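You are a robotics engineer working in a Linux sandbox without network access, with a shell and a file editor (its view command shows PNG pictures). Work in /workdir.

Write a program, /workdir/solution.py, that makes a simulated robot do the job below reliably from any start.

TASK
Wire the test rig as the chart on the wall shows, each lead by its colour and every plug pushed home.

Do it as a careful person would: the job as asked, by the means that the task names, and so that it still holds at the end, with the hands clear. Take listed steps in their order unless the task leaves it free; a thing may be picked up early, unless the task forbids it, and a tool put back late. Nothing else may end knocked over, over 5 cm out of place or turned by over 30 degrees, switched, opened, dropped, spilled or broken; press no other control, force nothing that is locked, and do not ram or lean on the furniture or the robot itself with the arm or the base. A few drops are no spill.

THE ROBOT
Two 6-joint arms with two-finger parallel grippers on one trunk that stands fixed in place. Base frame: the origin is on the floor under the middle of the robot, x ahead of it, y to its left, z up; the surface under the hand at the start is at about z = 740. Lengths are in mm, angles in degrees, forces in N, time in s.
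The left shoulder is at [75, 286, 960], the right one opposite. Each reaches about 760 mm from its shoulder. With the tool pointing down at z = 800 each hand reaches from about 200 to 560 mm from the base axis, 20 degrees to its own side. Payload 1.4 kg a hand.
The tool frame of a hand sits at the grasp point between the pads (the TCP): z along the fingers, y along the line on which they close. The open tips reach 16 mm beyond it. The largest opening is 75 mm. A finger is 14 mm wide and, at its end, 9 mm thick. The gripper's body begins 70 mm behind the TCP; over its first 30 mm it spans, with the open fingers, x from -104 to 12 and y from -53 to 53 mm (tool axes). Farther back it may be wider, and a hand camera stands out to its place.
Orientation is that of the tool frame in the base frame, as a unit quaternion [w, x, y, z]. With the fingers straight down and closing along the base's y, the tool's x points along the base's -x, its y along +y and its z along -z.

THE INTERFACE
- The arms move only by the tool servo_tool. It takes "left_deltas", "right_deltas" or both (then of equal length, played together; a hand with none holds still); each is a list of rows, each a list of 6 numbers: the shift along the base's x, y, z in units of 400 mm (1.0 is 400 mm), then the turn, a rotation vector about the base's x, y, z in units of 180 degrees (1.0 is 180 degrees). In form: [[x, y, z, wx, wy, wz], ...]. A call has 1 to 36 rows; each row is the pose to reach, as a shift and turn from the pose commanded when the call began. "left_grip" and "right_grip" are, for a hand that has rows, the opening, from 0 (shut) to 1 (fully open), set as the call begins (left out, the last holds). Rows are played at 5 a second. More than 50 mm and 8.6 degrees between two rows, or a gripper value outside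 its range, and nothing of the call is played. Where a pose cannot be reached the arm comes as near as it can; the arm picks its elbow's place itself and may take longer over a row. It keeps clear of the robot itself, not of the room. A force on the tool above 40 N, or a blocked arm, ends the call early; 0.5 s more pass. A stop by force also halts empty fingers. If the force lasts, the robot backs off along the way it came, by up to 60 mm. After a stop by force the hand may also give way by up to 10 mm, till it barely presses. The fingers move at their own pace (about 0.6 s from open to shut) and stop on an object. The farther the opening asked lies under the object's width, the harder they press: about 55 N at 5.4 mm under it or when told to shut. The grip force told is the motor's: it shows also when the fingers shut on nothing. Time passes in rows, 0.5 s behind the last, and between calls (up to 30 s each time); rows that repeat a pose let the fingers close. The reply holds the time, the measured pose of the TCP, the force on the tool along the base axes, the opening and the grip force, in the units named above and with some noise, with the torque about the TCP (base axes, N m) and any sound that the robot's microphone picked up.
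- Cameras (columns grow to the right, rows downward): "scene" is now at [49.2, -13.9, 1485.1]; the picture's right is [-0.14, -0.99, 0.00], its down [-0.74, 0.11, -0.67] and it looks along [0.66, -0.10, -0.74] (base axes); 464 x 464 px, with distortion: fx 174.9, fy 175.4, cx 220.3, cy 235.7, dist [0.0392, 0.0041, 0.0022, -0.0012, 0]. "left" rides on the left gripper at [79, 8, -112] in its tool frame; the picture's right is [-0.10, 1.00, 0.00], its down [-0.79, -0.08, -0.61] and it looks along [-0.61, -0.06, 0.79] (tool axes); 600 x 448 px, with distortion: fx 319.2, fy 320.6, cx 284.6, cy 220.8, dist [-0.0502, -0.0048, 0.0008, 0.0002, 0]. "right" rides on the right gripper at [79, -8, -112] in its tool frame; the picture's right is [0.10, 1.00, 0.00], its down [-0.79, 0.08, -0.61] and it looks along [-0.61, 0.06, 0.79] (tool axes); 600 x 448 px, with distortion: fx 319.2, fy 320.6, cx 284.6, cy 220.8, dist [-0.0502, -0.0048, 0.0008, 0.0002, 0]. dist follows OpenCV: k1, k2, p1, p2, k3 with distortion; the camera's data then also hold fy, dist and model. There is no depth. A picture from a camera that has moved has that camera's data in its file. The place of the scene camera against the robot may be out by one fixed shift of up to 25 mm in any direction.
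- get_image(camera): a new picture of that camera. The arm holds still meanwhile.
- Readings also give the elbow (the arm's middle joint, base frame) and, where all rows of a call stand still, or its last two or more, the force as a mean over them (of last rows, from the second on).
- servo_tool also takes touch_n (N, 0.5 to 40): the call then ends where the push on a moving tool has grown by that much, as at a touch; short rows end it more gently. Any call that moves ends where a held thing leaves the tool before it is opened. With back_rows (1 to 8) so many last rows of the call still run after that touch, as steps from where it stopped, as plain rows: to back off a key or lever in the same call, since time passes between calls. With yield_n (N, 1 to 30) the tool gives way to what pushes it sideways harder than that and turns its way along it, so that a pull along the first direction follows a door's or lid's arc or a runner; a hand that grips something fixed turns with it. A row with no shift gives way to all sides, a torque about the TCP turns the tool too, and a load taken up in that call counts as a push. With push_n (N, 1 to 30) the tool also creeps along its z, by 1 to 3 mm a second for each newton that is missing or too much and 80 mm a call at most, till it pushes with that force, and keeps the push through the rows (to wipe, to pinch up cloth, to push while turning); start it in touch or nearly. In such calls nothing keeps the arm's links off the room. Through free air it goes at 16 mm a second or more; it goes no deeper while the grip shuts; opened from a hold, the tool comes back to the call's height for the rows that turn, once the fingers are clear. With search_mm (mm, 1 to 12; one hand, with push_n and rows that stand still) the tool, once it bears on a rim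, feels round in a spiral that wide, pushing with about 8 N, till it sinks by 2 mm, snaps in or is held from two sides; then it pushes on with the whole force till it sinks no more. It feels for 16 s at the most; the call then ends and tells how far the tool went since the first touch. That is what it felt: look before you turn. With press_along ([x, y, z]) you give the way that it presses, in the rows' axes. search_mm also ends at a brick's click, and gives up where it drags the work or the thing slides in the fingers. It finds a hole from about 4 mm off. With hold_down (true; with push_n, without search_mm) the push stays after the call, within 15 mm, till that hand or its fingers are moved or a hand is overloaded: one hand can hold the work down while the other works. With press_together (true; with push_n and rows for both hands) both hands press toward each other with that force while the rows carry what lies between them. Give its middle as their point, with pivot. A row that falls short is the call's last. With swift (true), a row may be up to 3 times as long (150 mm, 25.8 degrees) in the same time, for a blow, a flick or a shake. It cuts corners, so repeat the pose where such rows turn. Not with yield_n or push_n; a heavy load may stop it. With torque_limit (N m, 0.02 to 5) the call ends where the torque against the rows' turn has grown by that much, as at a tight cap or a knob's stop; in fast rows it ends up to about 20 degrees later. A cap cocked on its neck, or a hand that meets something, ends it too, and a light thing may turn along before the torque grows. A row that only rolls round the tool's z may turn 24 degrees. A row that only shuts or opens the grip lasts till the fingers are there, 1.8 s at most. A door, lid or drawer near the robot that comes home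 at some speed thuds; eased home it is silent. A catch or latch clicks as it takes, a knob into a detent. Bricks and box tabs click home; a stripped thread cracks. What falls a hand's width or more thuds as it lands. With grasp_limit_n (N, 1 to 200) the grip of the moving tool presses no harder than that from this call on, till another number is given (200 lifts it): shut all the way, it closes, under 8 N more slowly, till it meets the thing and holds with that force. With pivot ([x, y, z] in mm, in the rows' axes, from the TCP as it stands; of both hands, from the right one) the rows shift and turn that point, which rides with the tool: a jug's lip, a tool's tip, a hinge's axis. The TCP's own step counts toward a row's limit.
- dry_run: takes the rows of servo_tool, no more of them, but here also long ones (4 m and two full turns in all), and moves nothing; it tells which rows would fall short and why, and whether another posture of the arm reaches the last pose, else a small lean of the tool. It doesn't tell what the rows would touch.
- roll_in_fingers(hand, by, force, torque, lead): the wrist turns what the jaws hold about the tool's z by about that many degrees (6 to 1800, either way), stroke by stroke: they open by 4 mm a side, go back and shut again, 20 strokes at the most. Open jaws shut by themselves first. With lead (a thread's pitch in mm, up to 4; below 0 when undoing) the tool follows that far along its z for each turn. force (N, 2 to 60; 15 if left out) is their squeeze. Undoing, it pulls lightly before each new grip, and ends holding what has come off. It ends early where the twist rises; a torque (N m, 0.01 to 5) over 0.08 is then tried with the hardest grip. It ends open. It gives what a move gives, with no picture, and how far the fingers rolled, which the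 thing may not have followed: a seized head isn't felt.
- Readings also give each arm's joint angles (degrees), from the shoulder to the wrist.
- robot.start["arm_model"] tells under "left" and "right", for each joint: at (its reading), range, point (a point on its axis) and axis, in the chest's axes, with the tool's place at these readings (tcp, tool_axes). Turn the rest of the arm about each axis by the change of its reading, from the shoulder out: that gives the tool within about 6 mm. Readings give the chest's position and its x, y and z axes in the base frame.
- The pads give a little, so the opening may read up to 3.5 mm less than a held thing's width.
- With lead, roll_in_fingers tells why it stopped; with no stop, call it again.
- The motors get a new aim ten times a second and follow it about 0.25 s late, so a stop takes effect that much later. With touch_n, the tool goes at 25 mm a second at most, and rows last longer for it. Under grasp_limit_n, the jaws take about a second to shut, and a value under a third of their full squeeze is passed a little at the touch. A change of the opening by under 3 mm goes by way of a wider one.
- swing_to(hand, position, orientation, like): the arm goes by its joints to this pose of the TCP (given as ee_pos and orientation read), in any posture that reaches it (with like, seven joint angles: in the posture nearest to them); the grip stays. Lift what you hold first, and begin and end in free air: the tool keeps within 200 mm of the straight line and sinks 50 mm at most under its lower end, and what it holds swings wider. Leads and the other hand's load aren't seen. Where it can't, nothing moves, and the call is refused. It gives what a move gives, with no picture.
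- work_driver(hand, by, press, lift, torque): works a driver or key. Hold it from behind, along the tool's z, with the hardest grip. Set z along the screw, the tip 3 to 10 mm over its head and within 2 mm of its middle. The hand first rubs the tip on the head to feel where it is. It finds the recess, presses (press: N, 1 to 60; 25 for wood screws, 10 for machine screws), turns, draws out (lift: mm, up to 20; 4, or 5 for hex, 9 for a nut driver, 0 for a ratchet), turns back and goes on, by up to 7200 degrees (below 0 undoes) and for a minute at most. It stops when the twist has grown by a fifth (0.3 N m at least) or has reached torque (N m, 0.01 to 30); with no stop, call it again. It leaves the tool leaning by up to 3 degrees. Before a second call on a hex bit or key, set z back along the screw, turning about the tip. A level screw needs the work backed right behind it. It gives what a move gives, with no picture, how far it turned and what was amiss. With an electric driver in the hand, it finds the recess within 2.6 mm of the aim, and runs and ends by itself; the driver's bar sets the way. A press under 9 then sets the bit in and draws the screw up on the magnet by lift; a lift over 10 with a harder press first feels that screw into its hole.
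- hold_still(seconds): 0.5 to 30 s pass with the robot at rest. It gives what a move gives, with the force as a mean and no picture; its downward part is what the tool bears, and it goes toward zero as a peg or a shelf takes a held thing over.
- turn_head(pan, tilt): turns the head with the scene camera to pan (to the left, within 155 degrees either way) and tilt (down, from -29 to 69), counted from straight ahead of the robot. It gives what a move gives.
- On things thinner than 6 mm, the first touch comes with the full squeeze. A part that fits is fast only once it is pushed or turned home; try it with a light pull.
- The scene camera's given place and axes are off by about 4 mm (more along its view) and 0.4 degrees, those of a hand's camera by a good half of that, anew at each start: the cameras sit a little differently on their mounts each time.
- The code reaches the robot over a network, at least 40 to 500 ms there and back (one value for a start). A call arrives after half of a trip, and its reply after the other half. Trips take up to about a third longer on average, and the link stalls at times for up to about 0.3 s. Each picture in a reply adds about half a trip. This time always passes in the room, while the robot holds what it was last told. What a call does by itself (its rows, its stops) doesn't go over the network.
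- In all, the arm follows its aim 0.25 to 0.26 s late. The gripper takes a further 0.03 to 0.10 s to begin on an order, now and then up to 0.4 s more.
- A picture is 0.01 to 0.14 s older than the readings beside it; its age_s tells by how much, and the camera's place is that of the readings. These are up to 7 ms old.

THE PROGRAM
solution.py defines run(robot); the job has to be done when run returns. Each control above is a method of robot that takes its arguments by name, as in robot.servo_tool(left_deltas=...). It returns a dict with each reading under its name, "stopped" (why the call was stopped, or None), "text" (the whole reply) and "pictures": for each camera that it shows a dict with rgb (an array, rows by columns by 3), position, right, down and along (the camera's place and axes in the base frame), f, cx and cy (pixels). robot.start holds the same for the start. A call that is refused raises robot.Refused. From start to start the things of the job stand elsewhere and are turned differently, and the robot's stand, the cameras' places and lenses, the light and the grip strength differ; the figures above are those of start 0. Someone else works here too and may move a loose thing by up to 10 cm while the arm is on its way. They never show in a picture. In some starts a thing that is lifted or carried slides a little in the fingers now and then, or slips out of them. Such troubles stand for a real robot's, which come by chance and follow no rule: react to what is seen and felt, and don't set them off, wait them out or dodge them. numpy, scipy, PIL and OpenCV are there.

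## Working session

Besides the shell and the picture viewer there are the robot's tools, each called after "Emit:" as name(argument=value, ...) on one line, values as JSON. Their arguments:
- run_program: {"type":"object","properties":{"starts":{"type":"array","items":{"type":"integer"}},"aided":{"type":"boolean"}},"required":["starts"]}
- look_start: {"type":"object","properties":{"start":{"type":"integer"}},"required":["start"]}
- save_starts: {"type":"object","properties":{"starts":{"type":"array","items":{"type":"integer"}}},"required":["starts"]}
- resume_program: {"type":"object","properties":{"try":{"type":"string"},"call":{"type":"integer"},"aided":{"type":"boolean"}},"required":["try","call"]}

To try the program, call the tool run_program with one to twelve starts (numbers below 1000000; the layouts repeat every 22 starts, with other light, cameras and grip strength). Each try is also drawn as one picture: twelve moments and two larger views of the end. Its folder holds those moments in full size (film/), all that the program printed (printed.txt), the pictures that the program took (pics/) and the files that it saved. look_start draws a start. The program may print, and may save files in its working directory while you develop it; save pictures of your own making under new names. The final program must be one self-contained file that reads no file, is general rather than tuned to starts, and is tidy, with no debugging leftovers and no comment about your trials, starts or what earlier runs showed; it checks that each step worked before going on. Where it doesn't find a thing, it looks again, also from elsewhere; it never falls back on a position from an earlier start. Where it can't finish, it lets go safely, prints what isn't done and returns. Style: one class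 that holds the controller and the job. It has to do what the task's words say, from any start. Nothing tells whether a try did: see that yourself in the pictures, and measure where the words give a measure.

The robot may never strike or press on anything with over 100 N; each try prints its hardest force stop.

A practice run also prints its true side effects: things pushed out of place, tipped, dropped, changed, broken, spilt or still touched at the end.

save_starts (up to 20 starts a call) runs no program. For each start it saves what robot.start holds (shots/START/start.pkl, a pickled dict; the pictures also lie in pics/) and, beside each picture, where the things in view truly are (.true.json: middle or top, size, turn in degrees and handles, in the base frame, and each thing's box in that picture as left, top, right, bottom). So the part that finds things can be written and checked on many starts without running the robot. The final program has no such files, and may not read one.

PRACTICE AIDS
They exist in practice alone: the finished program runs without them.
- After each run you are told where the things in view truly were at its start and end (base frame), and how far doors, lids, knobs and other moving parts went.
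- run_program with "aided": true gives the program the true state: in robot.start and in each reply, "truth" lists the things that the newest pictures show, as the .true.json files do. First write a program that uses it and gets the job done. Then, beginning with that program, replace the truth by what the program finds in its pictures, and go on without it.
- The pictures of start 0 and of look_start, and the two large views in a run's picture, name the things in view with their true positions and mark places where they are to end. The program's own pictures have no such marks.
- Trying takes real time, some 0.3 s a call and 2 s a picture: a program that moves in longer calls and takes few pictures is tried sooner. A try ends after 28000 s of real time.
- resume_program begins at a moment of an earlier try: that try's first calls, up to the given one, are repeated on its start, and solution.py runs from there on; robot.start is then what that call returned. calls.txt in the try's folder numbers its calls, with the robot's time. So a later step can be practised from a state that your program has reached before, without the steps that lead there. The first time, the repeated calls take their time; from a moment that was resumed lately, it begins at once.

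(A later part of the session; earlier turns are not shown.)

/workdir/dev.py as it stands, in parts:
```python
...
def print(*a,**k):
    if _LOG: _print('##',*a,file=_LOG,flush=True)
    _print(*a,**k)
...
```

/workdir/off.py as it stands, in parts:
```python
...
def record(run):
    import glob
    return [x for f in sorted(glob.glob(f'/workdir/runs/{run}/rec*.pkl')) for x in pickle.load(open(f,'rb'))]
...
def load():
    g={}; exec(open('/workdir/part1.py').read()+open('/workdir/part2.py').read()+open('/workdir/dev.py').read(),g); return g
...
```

```bash
cd /workdir && cat > t86.py <<'E'
from off import *
run='041_start142'; L=record(run); g=load(); S=dict(pickle.load(open(f'runs/{run}/snaps.pkl','rb')))
P=[i for i,(n,k,r) in enumerate(L) if n=='get_image']
from scipy.spatial.transform import Rotation as R
for k in range(76,96):
    a=pickle.loads(S[k])['arms']['right']; i=P[k]; r=L[i-1][2]
    if 'right_ee_pos' not in r: continue
    w,x,y,z=r['right_orientation']; rot=R.from_matrix(R.from_quat([x,y,z,w]).as_matrix()@a.command[:3,:3].T).as_rotvec(degrees=True)
    print(k,i,a.command[:3,3],np.array(r['right_ee_pos'])-a.command[:3,3],rot,a.aim-a.q)
for i in (300,302,303):
    print(i,(np.array(L[i][1]['right_deltas'])*[400,400,400,180,180,180])); print(L[i][2]['text'][-700:] if i==303 else '')
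E
python t86.py
```

```text
76 261 [ 407.47 -122.36  838.9 ] [-0.27  0.66  2.6 ] [ 0.02 -0.56 -0.26] [-0.18  0.61 -0.37  0.25 -0.26 -0.45]
77 263 [ 336.19 -448.61  938.34] [-1.39  1.41 -3.04] [-0.38  0.49  0.43] [-0.42  0.07 -0.81  0.47 -0.56  0.07]
78 265 [ 406.08 -440.05  802.76] [ 1.92 -0.25  3.84] [ 0.45 -0.24  0.16] [ 0.22  0.57  0.48 -0.74  0.6   0.23]
79 267 [ 403.73 -445.21  764.96] [2.27 2.31 3.44] [ 0.25 -0.19  0.58] [-0.28  0.65  0.15 -0.49  0.37  0.25]
80 269 [ 402.98 -444.64  749.83] [4.02 0.14 5.27] [-0.51 -0.8  -0.11] [-0.32  0.65  0.3  -0.3  -0.48 -0.36]
81 274 [ 388.56 -420.16  783.34] [-4.26  1.46 -0.64] [0.33 0.59 0.21] [ 0.2   0.49 -0.4  -0.86  0.29  0.3 ]
82 276 [ 407.72 -420.11  789.77] [-1.12  0.01  1.43] [-0.03 -0.58  0.39] [ 0.31  0.44 -0.62  0.61  0.63  0.4 ]
83 289 [ 405.7  -411.67  839.9 ] [-1.2  -0.03  1.4 ] [ 0.33 -0.7  -0.7 ] [ 0.25  0.81 -0.77  0.59  0.46 -0.44]
84 291 [ 328.32 -102.77  938.05] [-1.32 -2.13 -2.25] [0.17 0.32 0.19] [ 0.31  0.26 -0.9   0.48  0.34  0.48]
85 293 [ 355.19 -160.64  800.25] [ 2.21 -0.06  3.05] [-0.45 -0.62 -0.22] [-0.23  0.69  0.13 -0.17 -0.7  -0.21]
86 295 [ 352.61 -157.58  763.09] [3.89 0.58 4.41] [ 0.51 -0.56  0.34] [ 0.32  0.51  0.61 -0.75  0.64  0.5 ]
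87 297 [ 362.18 -157.35  754.82] [0.02 0.65 2.48] [-0.06 -0.39 -0.28] [-0.24  0.72 -0.45  0.4  -0.37 -0.49]
88 299 [ 346.82 -157.22  765.64] [ 2.68  0.42 -0.94] [ 0.42 -0.44  0.11] [ 0.23 -0.63  0.2   0.84  0.44  0.2 ]
89 301 [ 343.92 -153.46  749.25] [ 7.78 -0.44  5.65] [ 0.04 -1.35 -0.46] [ 0.25  0.89  0.49 -0.01 -0.34 -0.07]
90 306 [ 391.74 -172.57  786.59] [26.46  2.07 12.31] [-7.12 -2.19  0.43] [-1.43 -1.96  6.84 -4.48 -5.99  4.67]
91 308 [ 411.82 -172.34  793.62] [19.78  1.04 10.68] [-7.84 -1.76  0.86] [-2.04 -1.81  5.84 -4.19 -6.55  4.74]
92 310 [ 417.77 -170.69  792.16] [14.33 -0.51 11.44] [-7.52 -1.43  0.31] [-2.16 -0.81  4.87 -4.71 -6.7   3.86]
93 320 [ 302.94 -147.86  923.87] [26.56 -0.74 12.63] [-2.13 -4.84  4.68] [-0.28 -1.41  5.19 -0.65 -4.32  4.43]
94 322 [ 351.17 -148.    797.9 ] [27.63  2.9  15.6 ] [-0.29 -6.74  0.04] [-0.15  0.85  1.59  3.3  -1.77  1.26]
95 324 [ 346.52 -142.92  762.43] [29.38  1.42 14.17] [-0.32 -7.14  0.11] [ 0.19  0.94  1.38  3.47 -1.72  1.79]
300 [[ -1.02   3.11  -7.36   0.76  -0.06   1.03]
 [ -2.24   3.53 -13.23   0.71  -0.09   1.39]
 [ -2.9    3.76 -16.39   0.69  -0.11   1.58]
 [ -2.9    3.76 -16.39   0.69  -0.11   1.58]
 [ -2.9    3.76 -16.39   0.69  -0.11   1.58]]

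302 [[0. 0. 0. 0. 0. 0.]
 [0. 0. 0. 0. 0. 0.]
 [0. 0. 0. 0. 0. 0.]
 [0. 0. 0. 0. 0. 0.]
 [0. 0. 0. 0. 0. 0.]
 [0. 0. 0. 0. 0. 0.]]

303 [[  7.76  -3.84  10.2    1.48  -2.48   0.52]
 [  4.62 -13.38  11.76   1.52  -2.51   0.54]
 [  1.49 -22.91  13.31   1.6   -2.58   0.5 ]
 [  0.07 -27.24  14.02   1.67  -2.62   0.49]
 [  0.07 -27.24  14.02   1.67  -2.62   0.49]
 [  0.07 -27.24  14.02   1.67  -2.62   0.49]]
orque: [0.02, 0.02, -0.01]
left_grip_width: 0.0
left_finger_force: 38.6
left_joint angles: [-36.8, 4.1, 0.0, 95.4, 77.9, 89.4, -34.7]
left_elbow: [92.2, 322.7, 1221.4]
right_ee_pos: [371.6, -178.2, 772.6]
right_orientation: [0.362, -0.525, 0.741, 0.211]
right_ft_force: [2.3, 1.0, -2.8]
right_mean force: [2.94, 1.05, -3.05]
right_torque: [-0.06, -0.03, -0.03]
right_grip_width: 11.5
right_finger_force: 49.5
right_joint angles: [7.2, 22.5, 0.0, 145.4, -19.6, 49.6, -51.5]
right_elbow: [179.8, -285.2, 1204.3]
right joints allow a turn about the tool's z of: [180.0, -60.0]
chest position: [-0.1, 0.0, 959.9]
chest axes: [[1.0, 0.0, 0.0], [0.0, 1.0, 0.0], [0.0, 0.0, 1.0]]
head pan, tilt: [0.0, 55.1]
```

```bash
cd /workdir && cat > t87.py <<'E'
from off import *
import glob,os
allv=[]
for run in sorted(os.listdir('runs')):
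    if not (run[:3] in('032','033','034','035','041')): continue
    S=pickle.load(open(f'runs/{run}/snaps.pkl','rb')); ev=[]
    for k,s in S:
        d=pickle.loads(s); a=d['busy']
        if a is None or a.adrift: continue
        e=a.aim-a.q; allv.append(np.abs(e))
        if np.abs(e).max()>2.0: ev.append(f'{k}:{np.abs(e).max():.1f}j{np.abs(e).argmax()}')
    if ev: print(run,' '.join(ev[:24]))
A=np.array(allv); print(len(A)); print(np.percentile(A,[50,90,99],axis=0)); print([(t,(A.max(1)>t).mean().round(4)) for t in (1.5,2,2.5,3)])
E
python t87.py | cut -c1-230
```

```text
032_start76 155:2.4j2
032_start77 14:2.8j2 36:2.3j2
032_start78 118:2.3j2
032_start79 20:2.4j2
032_start80 104:2.3j1
032_start81 53:2.0j2
032_start82 153:2.0j2
032_start85 22:2.0j1
033_start67 101:2.3j2 107:2.3j2
033_start69 64:2.3j2 123:2.2j2
033_start70 38:2.7j2
033_start72 126:2.7j2
033_start73 122:3.5j2
033_start74 112:11.7j3 113:15.0j3 150:2.6j2 184:2.1j2
033_start84 98:2.2j1
034_start107 30:2.0j3
034_start108 50:2.0j2 92:3.1j1 94:3.3j1 95:3.1j3 96:3.6j1
034_start94 45:3.6j2 56:2.8j2 130:4.5j2
035_start111 109:2.6j2
035_start114 60:2.6j2 62:2.2j2 115:3.8j2
035_start117 114:2.2j2 115:2.5j2
035_start127 137:2.1j2 139:2.9j2
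035_start128 47:2.2j2 98:2.2j3
041_start138 47:2.3j2 138:3.8j2 142:2.7j2
041_start140 53:2.7j2 71:2.5j2 89:2.3j2 95:2.1j2 145:2.5j2 165:3.0j2
041_start142 90:6.8j2 91:6.5j4 92:6.7j4 93:5.2j2 94:3.3j3 95:3.5j3 96:3.7j3 97:4.3j3 98:4.5j3 99:4.2j3 100:5.0j3 101:5.4j0 102:5.3j2 103:3.2j2 104:3.4j0 105:4.9j0 106:6.0j5 107:9.3j2 108:3.0j5 109:3.5j5 110:3.9j5 111:3.8j5 112:3.6
041_start143 118:2.1j2
041_start152 31:2.1j3 86:3.3j1 88:3.5j1 89:2.3j4 90:4.1j1
7878
[[0.24 0.64 0.48 0.43 0.37 0.33]
 [0.41 0.98 0.92 0.91 0.61 0.6 ]
 [0.66 1.66 1.85 1.55 0.88 0.92]]
[(1.5, np.float64(0.0273)), (2, np.float64(0.0138)), (2.5, np.float64(0.0099)), (3, np.float64(0.0085))]
```

```bash
cd /workdir && ls && wc -l part1.py part2.py && cat mk.sh fin.py ed.py
```

```text
an1.py
an2.py
armfit.py
ba.py
ba2.py
ba3.py
base.py
col.py
dev.py
ed.py
fcal.py
fin.py
final.py
fing.py
jam1.py
job1.py
job2.py
job2b.py
job2c.py
job3.py
job4.py
job5.py
job6.py
job7.py
job8.py
job9.py
kin.py
lg.sh
main_dev.py
mk.sh
mos.py
off.py
off2.py
old
part1.py
part2.py
pics
res.py
runs
s1.py
shots
solution.py
start0
t1.py
t10.py
t11.py
t12.py
t13.py
t14.py
t15.py
t16.py
t17.py
t18.py
t19.py
t2.py
t20.py
t21.py
t22.py
t23.py
t24.py
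t25.py
t26.py
t27.py
t28.py
t29.py
t3.py
t30.py
t31.py
t32.py
t33.py
t34.py
t35.py
t36.py
t37.py
t38.py
t39.py
t4.py
t40.py
t41.py
t42.py
t43.py
t44.py
t45.py
t46.py
t47.py
t48.py
t49.py
t5.py
t50.py
t51.py
t52.py
t53.py
t54.py
t55.py
t56.py
t57.py
t6.py
t60.py
t61.py
t62.py
t63.py
t7.py
t70.py
t71.py
t72.py
t73.py
t74.py
t75.py
t76.py
t77.py
t78.py
t79.py
t8.py
t80.py
t81.py
t82.py
t83.py
t84.py
t85.py
t86.py
t87.py
t9.py
tmp
tools.py
v.sh
  1034 part1.py
   870 part2.py
  1904 total
#!/bin/bash
cd /workdir && cat part1.py part2.py dev.py main_dev.py > solution.py && python -c "import ast;ast.parse(open('solution.py').read())" && echo built
# builds the final file (final.py) from the two parts, and lints it
import ast,re,collections,builtins
src=open('part1.py').read()+open('part2.py').read()
src=''.join(l for l in src.splitlines(True) if not l.rstrip().endswith('# dev'))
src=src.rstrip('\n')+'\n\n\ndef run(robot):\n    RigWiring(robot).run()\n'
open('final.py','w').write(src)
tree=ast.parse(src)
words=collections.Counter(re.findall(r'\w+',re.sub(r'""".*?"""|#[^\n]*','',src,flags=re.S)))
for n in ast.walk(tree):
    if isinstance(n,ast.FunctionDef):
        if words[n.name]<2 and n.name!='__init__': print('unused function',n.name)
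        stores=collections.Counter(m.id for m in ast.walk(n) if isinstance(m,ast.Name) and isinstance(m.ctx,ast.Store))
        loads={m.id for m in ast.walk(n) if isinstance(m,ast.Name) and isinstance(m.ctx,ast.Load)}
        for v in list(stores)+[a.arg for a in n.args.args]:
            if v not in loads and v!='_': print('unused in',n.name,v)
top={m.id for n in tree.body if isinstance(n,ast.Assign) for t in n.targets for m in ast.walk(t) if isinstance(m,ast.Name)}
for v in top:
    if words[v]<2: print('unused constant',v)
top|={n.name for n in tree.body if isinstance(n,(ast.FunctionDef,ast.ClassDef))}|{'itertools','Counter','SimpleNamespace','cv2','np','Rotation'}|set(dir(builtins))
cls=[n for n in tree.body if isinstance(n,ast.ClassDef)][-1]
known={n.name for n in cls.body if isinstance(n,ast.FunctionDef)}|{m.attr for m in ast.walk(cls) if isinstance(m,ast.Attribute) and isinstance(m.ctx,ast.Store)}
for m in ast.walk(cls):
    if isinstance(m,ast.Attribute) and isinstance(m.value,ast.Name) and m.value.id=='self' and m.attr not in known: print('unknown attribute',m.attr,m.lineno)
for n in cls.body+tree.body:
    if isinstance(n,ast.FunctionDef):
        local={m.id for m in ast.walk(n) if isinstance(m,ast.Name) and isinstance(m.ctx,ast.Store)}|{m.arg for m in ast.walk(n) if isinstance(m,ast.arg)}|{m.name for m in ast.walk(n) if isinstance(m,(ast.FunctionDef,ast.ExceptHandler))}
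        for m in ast.walk(n):
            if isinstance(m,ast.Name) and m.id not in local|top: print('undefined',m.id,m.lineno)
L=src.split('\n')
print(len(L),'lines; over 100:',sum(len(l)>100 for l in L),'over 110:',sum(len(l)>110 for l in L))
for i,l in enumerate(L):
    if len(l)>110: print(i+1,len(l),l.strip()[:130])
def sub(path,*pairs):
    s=open(path).read()
    for a,b in zip(pairs[::2],pairs[1::2]):
        assert s.count(a)==1,(s.count(a),a)
        s=s.replace(a,b)
    open(path,'w').write(s)
def method(path,name,new):
    """replace a whole method (with its decorator) by new text; new='' deletes it"""
    import re
    s=open(path).read()
    m=re.search(r'(    @staticmethod\n)?    def %s\(.*?(?=\n    @staticmethod|\n    def |\n    # ---|\Z)'%name,s,re.S)
    assert m,name
    s=s[:m.start()]+(new.strip('\n')+'\n' if new else '')+s[m.end()+(0 if new else 1):]
    open(path,'w').write(s)
```

```bash
cd /workdir && sed -n 1,420p part1.py
```

```text
"""Wire the test rig as its wall chart shows.

All planning is done in the rig's frame: the origin is the middle socket of
the hub, x points into the rig, y to the left and z up (mm and degrees).
The hand cameras measure the rig, the plugs and the fingers by fitting edge
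models, and these fits keep a model of the arms' reading errors up to date.
"""
import itertools
from collections import Counter
from types import SimpleNamespace

import cv2
import numpy as np
from scipy.spatial.transform import Rotation

SIDE = {"left": 1, "right": -1}

# The rig, from left to right as on the chart: name, y and kind of each socket.
PORTS = [("POWER", 120.0, "barrel"), ("A", 80.0, "square"), ("B", 40.0, "square"),
         ("C", 0.0, "square"), ("D", -40.0, "square"), ("USB", -80.0, "usb"),
         ("SOUND", -120.0, "jack")]
DEVICES = [("BATTERY", 372.0, "barrel"), ("JOYSTICK", 290.3, "square"),
           ("SONAR", 208.5, "square"), ("SERVO", -208.5, "square"),
           ("CAMERA", -290.3, "usb"), ("SPEAKER", -372.0, "jack")]
HUB_FACE = (147.4, -33.4, 31.7)       # half width, lower edge, upper edge
DEVICE_FACE = (34.4, -34.7, 32.1)
RIG_DEPTH = 69.8
RAIL_EDGE = (-6.0, 410.0, -38.0)      # the front edge of the plate under the boxes: x, half length, z
MAT_Z = -43.0
WALL_X = 85.0
SEARCH_FROM = (-530.0, 80.0, -778.0, 0.0)     # the search begins with the rig an arm's length ahead

# Plugs. A plug's frame sits in the middle of its body, with x toward the tip.
KINDS = {"square": SimpleNamespace(hole=(12.4, 8.9), tip=13.0, width=17.0, round=False),
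         "usb": SimpleNamespace(hole=(12.8, 5.3), tip=9.0, width=17.0, round=False),
         "barrel": SimpleNamespace(hole=(6.1, 6.1), tip=10.0, width=13.0, round=True),
         "jack": SimpleNamespace(hole=(4.1, 4.1), tip=14.0, width=13.0, round=True)}
HALF_LENGTH = 13.0
HALF_HEIGHT = 6.5
SLEEVE = 10.0
REST_Z = MAT_Z + HALF_HEIGHT          # the middle of a lying plug
LEAD_Z = MAT_Z + 2.5                  # the middle of a lying lead
LEAD_OPENING = 24.0
HEMMED = 0.05                         # a plug with more of other leads around it cannot be gripped alone
LEAD_REACH = 340.0                    # about as far as a loose plug lies from its mate
CAUGHT = 2.8                          # a tip that goes this deep has found its socket
HOME_GAP = 1.4                        # a plug that seems to stand out more is pushed once more
MOST_GAP = 2.3                        # and after that, it may seem to stand out this much
MOST_TRIES = 8                        # for each socket

# Colours as log(red / green) and log(blue / green), counted from the mat's.
TINTS = {"red": (1.6, -0.07), "yellow": (0.45, -1.8), "green": (-0.55, -0.39),
         "blue": (-0.54, 1.04), "purple": (0.72, 1.15), "white": (0.18, 0.17)}

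# The chart on the wall: its middle, and from there (y, z) its pins and the ends of its lines.
CHART = np.array([WALL_X, 0.0, 230.0])
CHART_PINS = np.array([(218.3, 120.2), (-218.3, 120.2), (-218.3, -120.2), (218.3, -120.2)])
CHART_PORTS = [(162.3 - 54.1 * i, 16.0) for i in range(len(PORTS))]
CHART_DEVICES = [(185.3 - 74.1 * i, -57.0) for i in range(len(DEVICES))]

# The outline of a finger in the tool frame, y counted from its inner face.
FINGER_BACK = [(6.0, 2.9, 13.2), (6.7, 7.6, -14.8), (7.5, 19.4, -44.8)]
FINGER_FRONT = [(-6.0, 0.0, 12.8), (-23.5, 0.7, -4.6), (-45.0, 2.6, -25.2)]
FINGER_END = [(6.0, 0.7, 14.7), (6.0, 1.8, 14.7)]
FINGER_CORNERS = [(6.0, 0.0, 14.7), (-9.0, 0.0, 16.5)]
FINGERTIP = np.array([0.0, 0.0, 14.0])
FULL_OPENING = 75.0

# A hand's shut fingers, body, camera and wrist, each by its cross-sections (z, from x, to x, half width).
HAND_SHAPE = [[(15, -6, 6, 3), (-12, -30, 7, 12), (-32, -51, 7, 20), (-50, -94, 8, 25), (-70, -100, 10, 22)],
              [(-65, -70, -16, 54), (-115, -70, -16, 54)],
              [(-106, 60, 88, 15), (-126, -20, 102, 15)],
              [(-100, -35, 15, 30), (-190, -35, 35, 35)]]
HAND_BOX = list(itertools.product((-104, 12), (-53, 53), (-70, -100)))
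STAND = (167.0, 824.0, 36.0)          # the beam of the robot's stand: front, middle z, half height
TRAVEL_Z = 60.0

# The arms: the joints that move and their stiffness (N m / rad). Then, in degrees: how far
# a command has to lead each to overcome its friction, half its play, and how far it droops
# unread for each metre of the lever on which the hand's weight acts.
JOINTS = [0, 1, 3, 4, 5, 6]
STIFFNESS = np.array([80.0, 80.0, 80.0, 10.0, 10.0, 10.0])
ELBOW, WRIST_YAW = 2, 4
FRICTION = np.array([0.24, 0.65, 0.5, 0.25, 0.38, 0.25])
PLAY = np.array([0.15, 0.01, 0.01, 0.04, 0.05, 0.04])
DROOP = np.array([0.0, 1.2, 0.0, 3.0, 10.0, 1.0])
HAND_MIDDLE = np.array([-10.0, 0.0, -100.0])
FLEX = 0.05                           # the share of a joint's strain that its reading misses


class Trouble(Exception):
    """A step did not work out."""


FAULTS = (Trouble, np.linalg.LinAlgError, cv2.error)      # a failed step, or a measurement that broke down


def pose(shift=(0, 0, 0), turn=(0, 0, 0)):
    """The 4x4 pose with this position and rotation vector."""
    result = np.eye(4)
    result[:3, :3] = Rotation.from_rotvec(np.asarray(turn, float), degrees=True).as_matrix()
    result[:3, 3] = shift
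    return result


def tool_pose(position, yaw=0.0, lean=0.0):
    """A hand that points down, leans its fingers ahead and is turned by yaw."""
    return pose(position, (0, 0, yaw)) @ pose(turn=(0, 180 - lean, 0))


def difference(to, start):
    """The shift and rotation vector that lead from one pose to another."""
    turn = Rotation.from_matrix(to[:3, :3] @ start[:3, :3].T).as_rotvec(degrees=True)
    return np.r_[to[:3, 3] - start[:3, 3], turn]


def carry(frame, points):
    """Points given in a frame, expressed in that frame's parent."""
    return np.asarray(points, float) @ frame[:3, :3].T + frame[:3, 3]


def rigid(axes, position):
    """The pose nearest to these slightly noisy axes (columns)."""
    left, _, right = np.linalg.svd(axes)
    result = pose(position)
    result[:3, :3] = left @ right
    return result


def edge(start, end, count, bright=(0, 0, 0)):
    """Samples of a straight edge: point, step to the next, and the brighter side if known."""
    step = (np.asarray(end, float) - start) / count
    points = start + np.outer(np.arange(count) + 0.5, step)
    return np.hstack([points, np.tile(np.r_[step, bright], (count, 1))])


def ramp(value, low, high):
    """0 at low and beyond, 1 at high and beyond."""
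    return np.clip((value - low) / (high - low), 0.0, 1.0)


def heading(frame):
    """The direction of a frame's x axis, seen from above."""
    return np.degrees(np.arctan2(frame[1, 0], frame[0, 0]))


def lean_of(tool):
    """How far a hand that faces the rig leans its fingers ahead."""
    return np.degrees(np.arctan2(tool[0, 2], -tool[2, 2]))


inverse = np.linalg.inv


class RigWiring:
    """The controller and the job."""

    def __init__(self, robot):
        self.robot = robot
        self.reply = robot.start
        # The robot's base in the rig's frame (x, y, z, yaw), then for each arm the
        # lasting and the passing part of its joints' reading errors.
        self.state = np.r_[SEARCH_FROM, np.zeros(24)]
        self.doubt = np.diag(np.r_[[25.0, 25.0, 6.0, 3.0],
                                   np.tile([1.5, 1.5, 1.5, 2.0, 2.0, 2.5] + [0.25] * 6, 2)] ** 2)
        self.arms = {hand: self.make_arm(hand, 4 + 12 * i) for i, hand in enumerate(SIDE)}
        self.rig_edges = self.make_rig_edges()
        self.hand_points = self.make_hand_points()
        self.busy = None          # the arm that is not parked
        self.leads = {}           # colour: its device and its port, as the chart shows
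        self.mat_view = None      # the latest picture of the mat from above
        self.loose = {}           # colour: its plugs as last seen on the mat
        self.plugged = {}         # socket: the colour of the plug in it
        self.latched = set()      # the sockets whose plugs were heard to snap home
        self.seated = {}          # socket whose plug is home: the gap at which it no longer would be
        self.snapped = False      # whether the plug in the hand was heard to snap home
        self.popped = False       # whether a plug was heard to come out
        self.poor_grips = []      # the points at which the fingers did not get a lead alone
        self.failures = Counter()

    # ------------------------------------------------------------ kinematics

    def make_arm(self, hand, first):
        start = self.robot.start
        model = start["arm_model"][hand]
        chest = rigid(np.array(start["chest axes"], float).T, start["chest position"])
        axes = np.array(model["axis"], float)[JOINTS] @ chest[:3, :3].T
        at = np.array(model["at"], float)[JOINTS]
        arm = SimpleNamespace(
            hand=hand, at=at, q=at, link=at, aim=at, seen_at=at,
            limits=np.array(model["range"], float)[JOINTS].T,
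            points=carry(chest, np.array(model["point"])[JOINTS]),
            axes=axes / np.linalg.norm(axes, axis=1, keepdims=True),
            tool=chest @ rigid(np.array(model["tool_axes"], float).T, model["tcp"]),
            lasting=slice(first, first + 6), passing=slice(first + 6, first + 12),
            leads=np.outer((-1, 1), FRICTION + PLAY), adrift=False,
            opening=start[hand + "_grip_width"], held=None)
        arm.command = arm.tool
        arm.told_mount = inverse(self.read_tool(hand)) @ self.read_camera(start["pictures"][hand])
        arm.mount = arm.told_mount
        return arm

    def read_tool(self, hand):
        w, x, y, z = self.reply[hand + "_orientation"]
        return rigid(Rotation.from_quat([x, y, z, w]).as_matrix(), self.reply[hand + "_ee_pos"])

    @staticmethod
    def read_camera(picture):
        axes = np.array([picture["right"], picture["down"], picture["along"]], float).T
        return rigid(axes, picture["position"])

    @staticmethod
    def forward(arm, q):
        """The tool's pose in the base frame, and its change per degree of each joint."""
        turns = Rotation.from_rotvec(arm.axes * (q - arm.at)[:, None], degrees=True).as_matrix()
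        turn, shift, axes, points = np.eye(3), np.zeros(3), [], []
        for step, axis, point in zip(turns, arm.axes, arm.points):
            axes.append(turn @ axis)
            points.append(turn @ point + shift)
            shift = shift + turn @ (point - step @ point)
            turn = turn @ step
        tool = np.eye(4)
        tool[:3, :3], tool[:3, 3] = turn, shift
        tool = tool @ arm.tool
        sweep = np.radians(np.cross(axes, tool[:3, 3] - np.array(points)))
        return tool, np.vstack([sweep.T, np.transpose(axes)])

    def solve(self, arm, goal, q, margin=0.0, mm_per_degree=3.0):
        """Joint angles near q for a pose in the base frame, and by how much they miss it."""
        weight = np.repeat([1.0, mm_per_degree], 3)
        low, high = arm.limits[0] + margin, arm.limits[1] - margin
        for _ in range(30):
            tool, jacobian = self.forward(arm, q)
            miss = difference(goal, tool) * weight
            if np.linalg.norm(miss) < 0.02:
                break
            jacobian = jacobian * weight[:, None]
            step = np.linalg.solve(jacobian.T @ jacobian + 0.02 * np.eye(6), jacobian.T @ miss)
            q = np.clip(q + step * min(1.0, 20.0 / np.abs(step).max()), low, high)
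        return q, np.linalg.norm(miss)

    def base(self):
        return pose(self.state[:3], (0, 0, self.state[3]))

    def offset(self, arm, q):
        """How far the joints truly are from their readings in this posture."""
        tool, jacobian = self.forward(arm, q)
        lever = np.degrees(jacobian[2]) + np.cross(jacobian[3:].T, tool[:3, :3] @ HAND_MIDDLE)[:, 2]
        return self.state[arm.lasting] + self.state[arm.passing] - DROOP * lever / 1000

    def angles(self, arm):
        """Where the joints truly are."""
        return arm.link + self.offset(arm, arm.q) - FLEX * (arm.aim - arm.q)

    def tool(self, arm):
        """Where the tool truly is, in the rig's frame."""
        return self.base() @ self.forward(arm, self.angles(arm))[0]

    def posture(self, arm, goal, margin=4.0):
        """The joint readings at which the tool is truly at the goal; None if out of reach."""
        goal = inverse(self.base()) @ goal
        dx, dy = goal[:2, 3] - arm.points[0, :2]
        bearing = np.degrees(np.arctan2(dy, dx))
        yaw = np.degrees(np.arctan2(-goal[0, 1], goal[1, 1]))
        twist = (yaw - bearing + 180) % 360 - 180
        guess = np.array([bearing * arm.axes[0, 2], 30, 100, 30, 90,
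                          np.clip(twist, -110, 110) * SIDE[arm.hand]])
        q, miss = self.solve(arm, goal, guess, margin)
        return q - self.offset(arm, q) if miss < 0.5 else None

    def sensitivity(self, arm):
        """How the tool's true pose depends on the state."""
        base = self.base()
        tool, jacobian = self.forward(arm, self.angles(arm))
        result = np.zeros((6, len(self.state)))
        result[:3, :3] = np.eye(3)
        result[:3, 3] = np.radians(np.cross([0, 0, 1], base[:3, :3] @ tool[:3, 3]))
        result[5, 3] = 1.0
        jacobian = np.kron(np.eye(2), base[:3, :3]) @ jacobian
        result[:, arm.lasting] = result[:, arm.passing] = jacobian
        return result

    def age_errors(self, arm):
        """The passing errors fade as the arm moves on from where they were measured."""
        keep = np.ones(len(self.state))
        keep[arm.passing] = 0.9 * np.exp(-np.linalg.norm(arm.q - arm.seen_at) / 60.0)
        self.state *= keep
        self.doubt = self.doubt * np.outer(keep, keep) + np.diag(0.25 ** 2 * (1 - keep ** 2))
        arm.seen_at = arm.q

    def learn(self, sensitivity, change, doubt_after):
        """Take a measured correction of some function of the state into the state."""
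        before = sensitivity @ self.doubt @ sensitivity.T
        gain = self.doubt @ sensitivity.T @ inverse(before)
        self.state += gain @ change
        self.doubt -= gain @ (before - doubt_after) @ gain.T
        self.doubt = (self.doubt + self.doubt.T) / 2

    # ---------------------------------------------------------------- motion

    def play(self, arm, aims, opening=None):
        """Command a series of joint angles, one row each."""
        if arm.adrift:
            self.regain(arm)
        poses, last = [], arm.aim
        for aim in aims:
            aim = self.off_stand(arm, aim, arm.opening if opening is None else opening)
            span = difference(self.forward(arm, aim)[0], self.forward(arm, last)[0])
            count = int(max(np.linalg.norm(span[:3]) / 44, np.linalg.norm(span[3:]) / 7.5)) + 1
            poses += [self.forward(arm, last + (aim - last) * (i + 1) / count)[0]
                      for i in range(count)]
            last = aim
        for first in range(0, len(poses), 36):
            part = poses[first:first + 36]
            rows = [(difference(p, arm.command) / np.repeat([400.0, 180.0], 3)).tolist()
                    for p in part]
            call = {arm.hand + "_deltas": rows}
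            if opening is not None and first == 0:
                call[arm.hand + "_grip"] = opening / FULL_OPENING
            try:
                self.take_reply(arm, self.robot.servo_tool(**call))
            except self.robot.Refused as refusal:
                self.regain(arm)
                raise Trouble("a move was refused: %s" % refusal) from refusal
            arm.command, arm.aim = part[-1], last
            stopped = self.reply["stopped"] or ("out of reach" in self.reply["text"] and "out of reach")
            if stopped:
                self.regain(arm)
                raise Trouble("the arm was stopped: %s" % stopped)

    def stand_gap(self, tool, opening):
        """How much nearer to the robot's stand a hand with this pose (base frame) may come."""
        x, _, z = self.hand_at(tool, opening)
        front, middle, half = STAND
        return np.min(x + 3 * np.maximum(np.abs(z - middle) - half, 0)) - front

    def off_stand(self, arm, q, opening):
        """These joint angles, or ones nearby that keep the hand off the robot's stand."""
        tool = self.forward(arm, q)[0]
        lack = min(-self.stand_gap(tool, opening), 20.0)
        return self.solve(arm, pose((lack, 0, 0)) @ tool, q)[0] if lack > 0.05 else q

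    def take_reply(self, arm, reply):
        self.reply = reply
        self.listen(reply)
        arm.opening = reply[arm.hand + "_grip_width"]
        angles = np.array(reply[arm.hand + "_joint angles"], float)[JOINTS]
        self.follow_motors(arm, self.read_tool(arm.hand), angles)

    def listen(self, reply):
        heard = str(reply.get("heard", ""))
        self.snapped |= "snap" in heard
        self.popped |= "pop" in heard
        if heard not in ("", "None", "[]"): self.note("  heard", heard)  # dev

    def follow_motors(self, arm, tool, near):
        """Take the joint angles from a reading of the tool. The links trail them by the play."""
        arm.q = self.solve(arm, tool, near)[0]
        arm.link = np.clip(arm.link, arm.q - PLAY, arm.q + PLAY)

    def regain(self, arm):
        """After a stop neither arm's commanded pose is known, so command one to where it stands."""
        for other in self.arms.values():
            other.adrift = other is not arm
        arm.command, arm.aim = self.read_tool(arm.hand), arm.q
        x, y, z, w = Rotation.from_matrix(arm.command[:3, :3]).as_quat().tolist()
        try:
            self.take_reply(arm, self.robot.swing_to(
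                hand=arm.hand, position=arm.command[:3, 3].tolist(), orientation=[w, x, y, z],
                like=list(self.reply[arm.hand + "_joint angles"])))
        except self.robot.Refused as refusal:
            print("The arm's command could not be reset:", refusal)

    def path(self, arm, start, end, speed):
        """Joint angles that ease the tool between two postures, straight but for keeping off the wall."""
        first, last = self.forward(arm, start)[0], self.forward(arm, end)[0]
        span = difference(last, first)
        seconds = max(np.linalg.norm(span[:3]) / speed, np.abs(end - start).max() / (speed / 5))
        count = int(5 * seconds) + 2
        result, detour = [], np.zeros(6)
        for t in np.arange(1, count) / count:
            share = t * t * (3 - 2 * t)
            q = start + (end - start) * share
            goal = self.forward(arm, q)[0]
            goal[:3, 3] = first[:3, 3] + span[:3] * share
            fronts = [carry(self.base() @ tool, HAND_BOX)[:, 0].max() for tool in (first, goal, last)]
            allowed = max(fronts[0] * (1 - share) + fronts[2] * share, WALL_X - 35)
            goal[0, 3] -= max(fronts[1] - allowed, 0.0)
            detour = self.solve(arm, goal, q + detour, 2.0, 0.5)[0] - q
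            result.append(q + detour)
        return result + [end]

    def lead_along(self, arm, postures, speed):
        """Commands for going through these postures, leading each joint by its friction and play."""
        aims, start, lead = [], arm.link, arm.aim - arm.link
        for end in postures:
            lead = np.select([end < start - 0.08, end > start + 0.08], arm.leads, np.clip(lead, *arm.leads))
            aims += [q + lead for q in self.path(arm, start, end, speed)]
            start = end
        return aims

    def move(self, arm, postures, speed, opening=None):
        """Move through these postures in free air, and learn how much lead each joint needs."""
        aims = self.lead_along(arm, postures, speed)
        arm.link = ([arm.link] + postures)[-2]
        used = np.outer((-1, 1), postures[-1] - arm.link) > 1.0
        self.play(arm, aims + aims[-1:] * 2, opening)
        usual = np.outer((-1, 1), FRICTION + PLAY)
        arm.leads += used * (0.25 * np.clip(postures[-1] - arm.link, -0.4, 0.4) + 0.08 * (usual - arm.leads))

    def go(self, arm, *goals, speed=150.0, opening=None):
        """Move the tool through free air along these poses."""
        postures = [self.posture(arm, goal) for goal in goals]
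        if any(q is None for q in postures):
            raise Trouble("a pose is out of reach")
        self.move(arm, postures, speed, opening)

    def back_off(self, arm, shift, speed=100.0):
        """Shift the tool, and turn it only as far as the joints' limits demand."""
        goal = inverse(self.base()) @ pose(shift) @ self.tool(arm)
```

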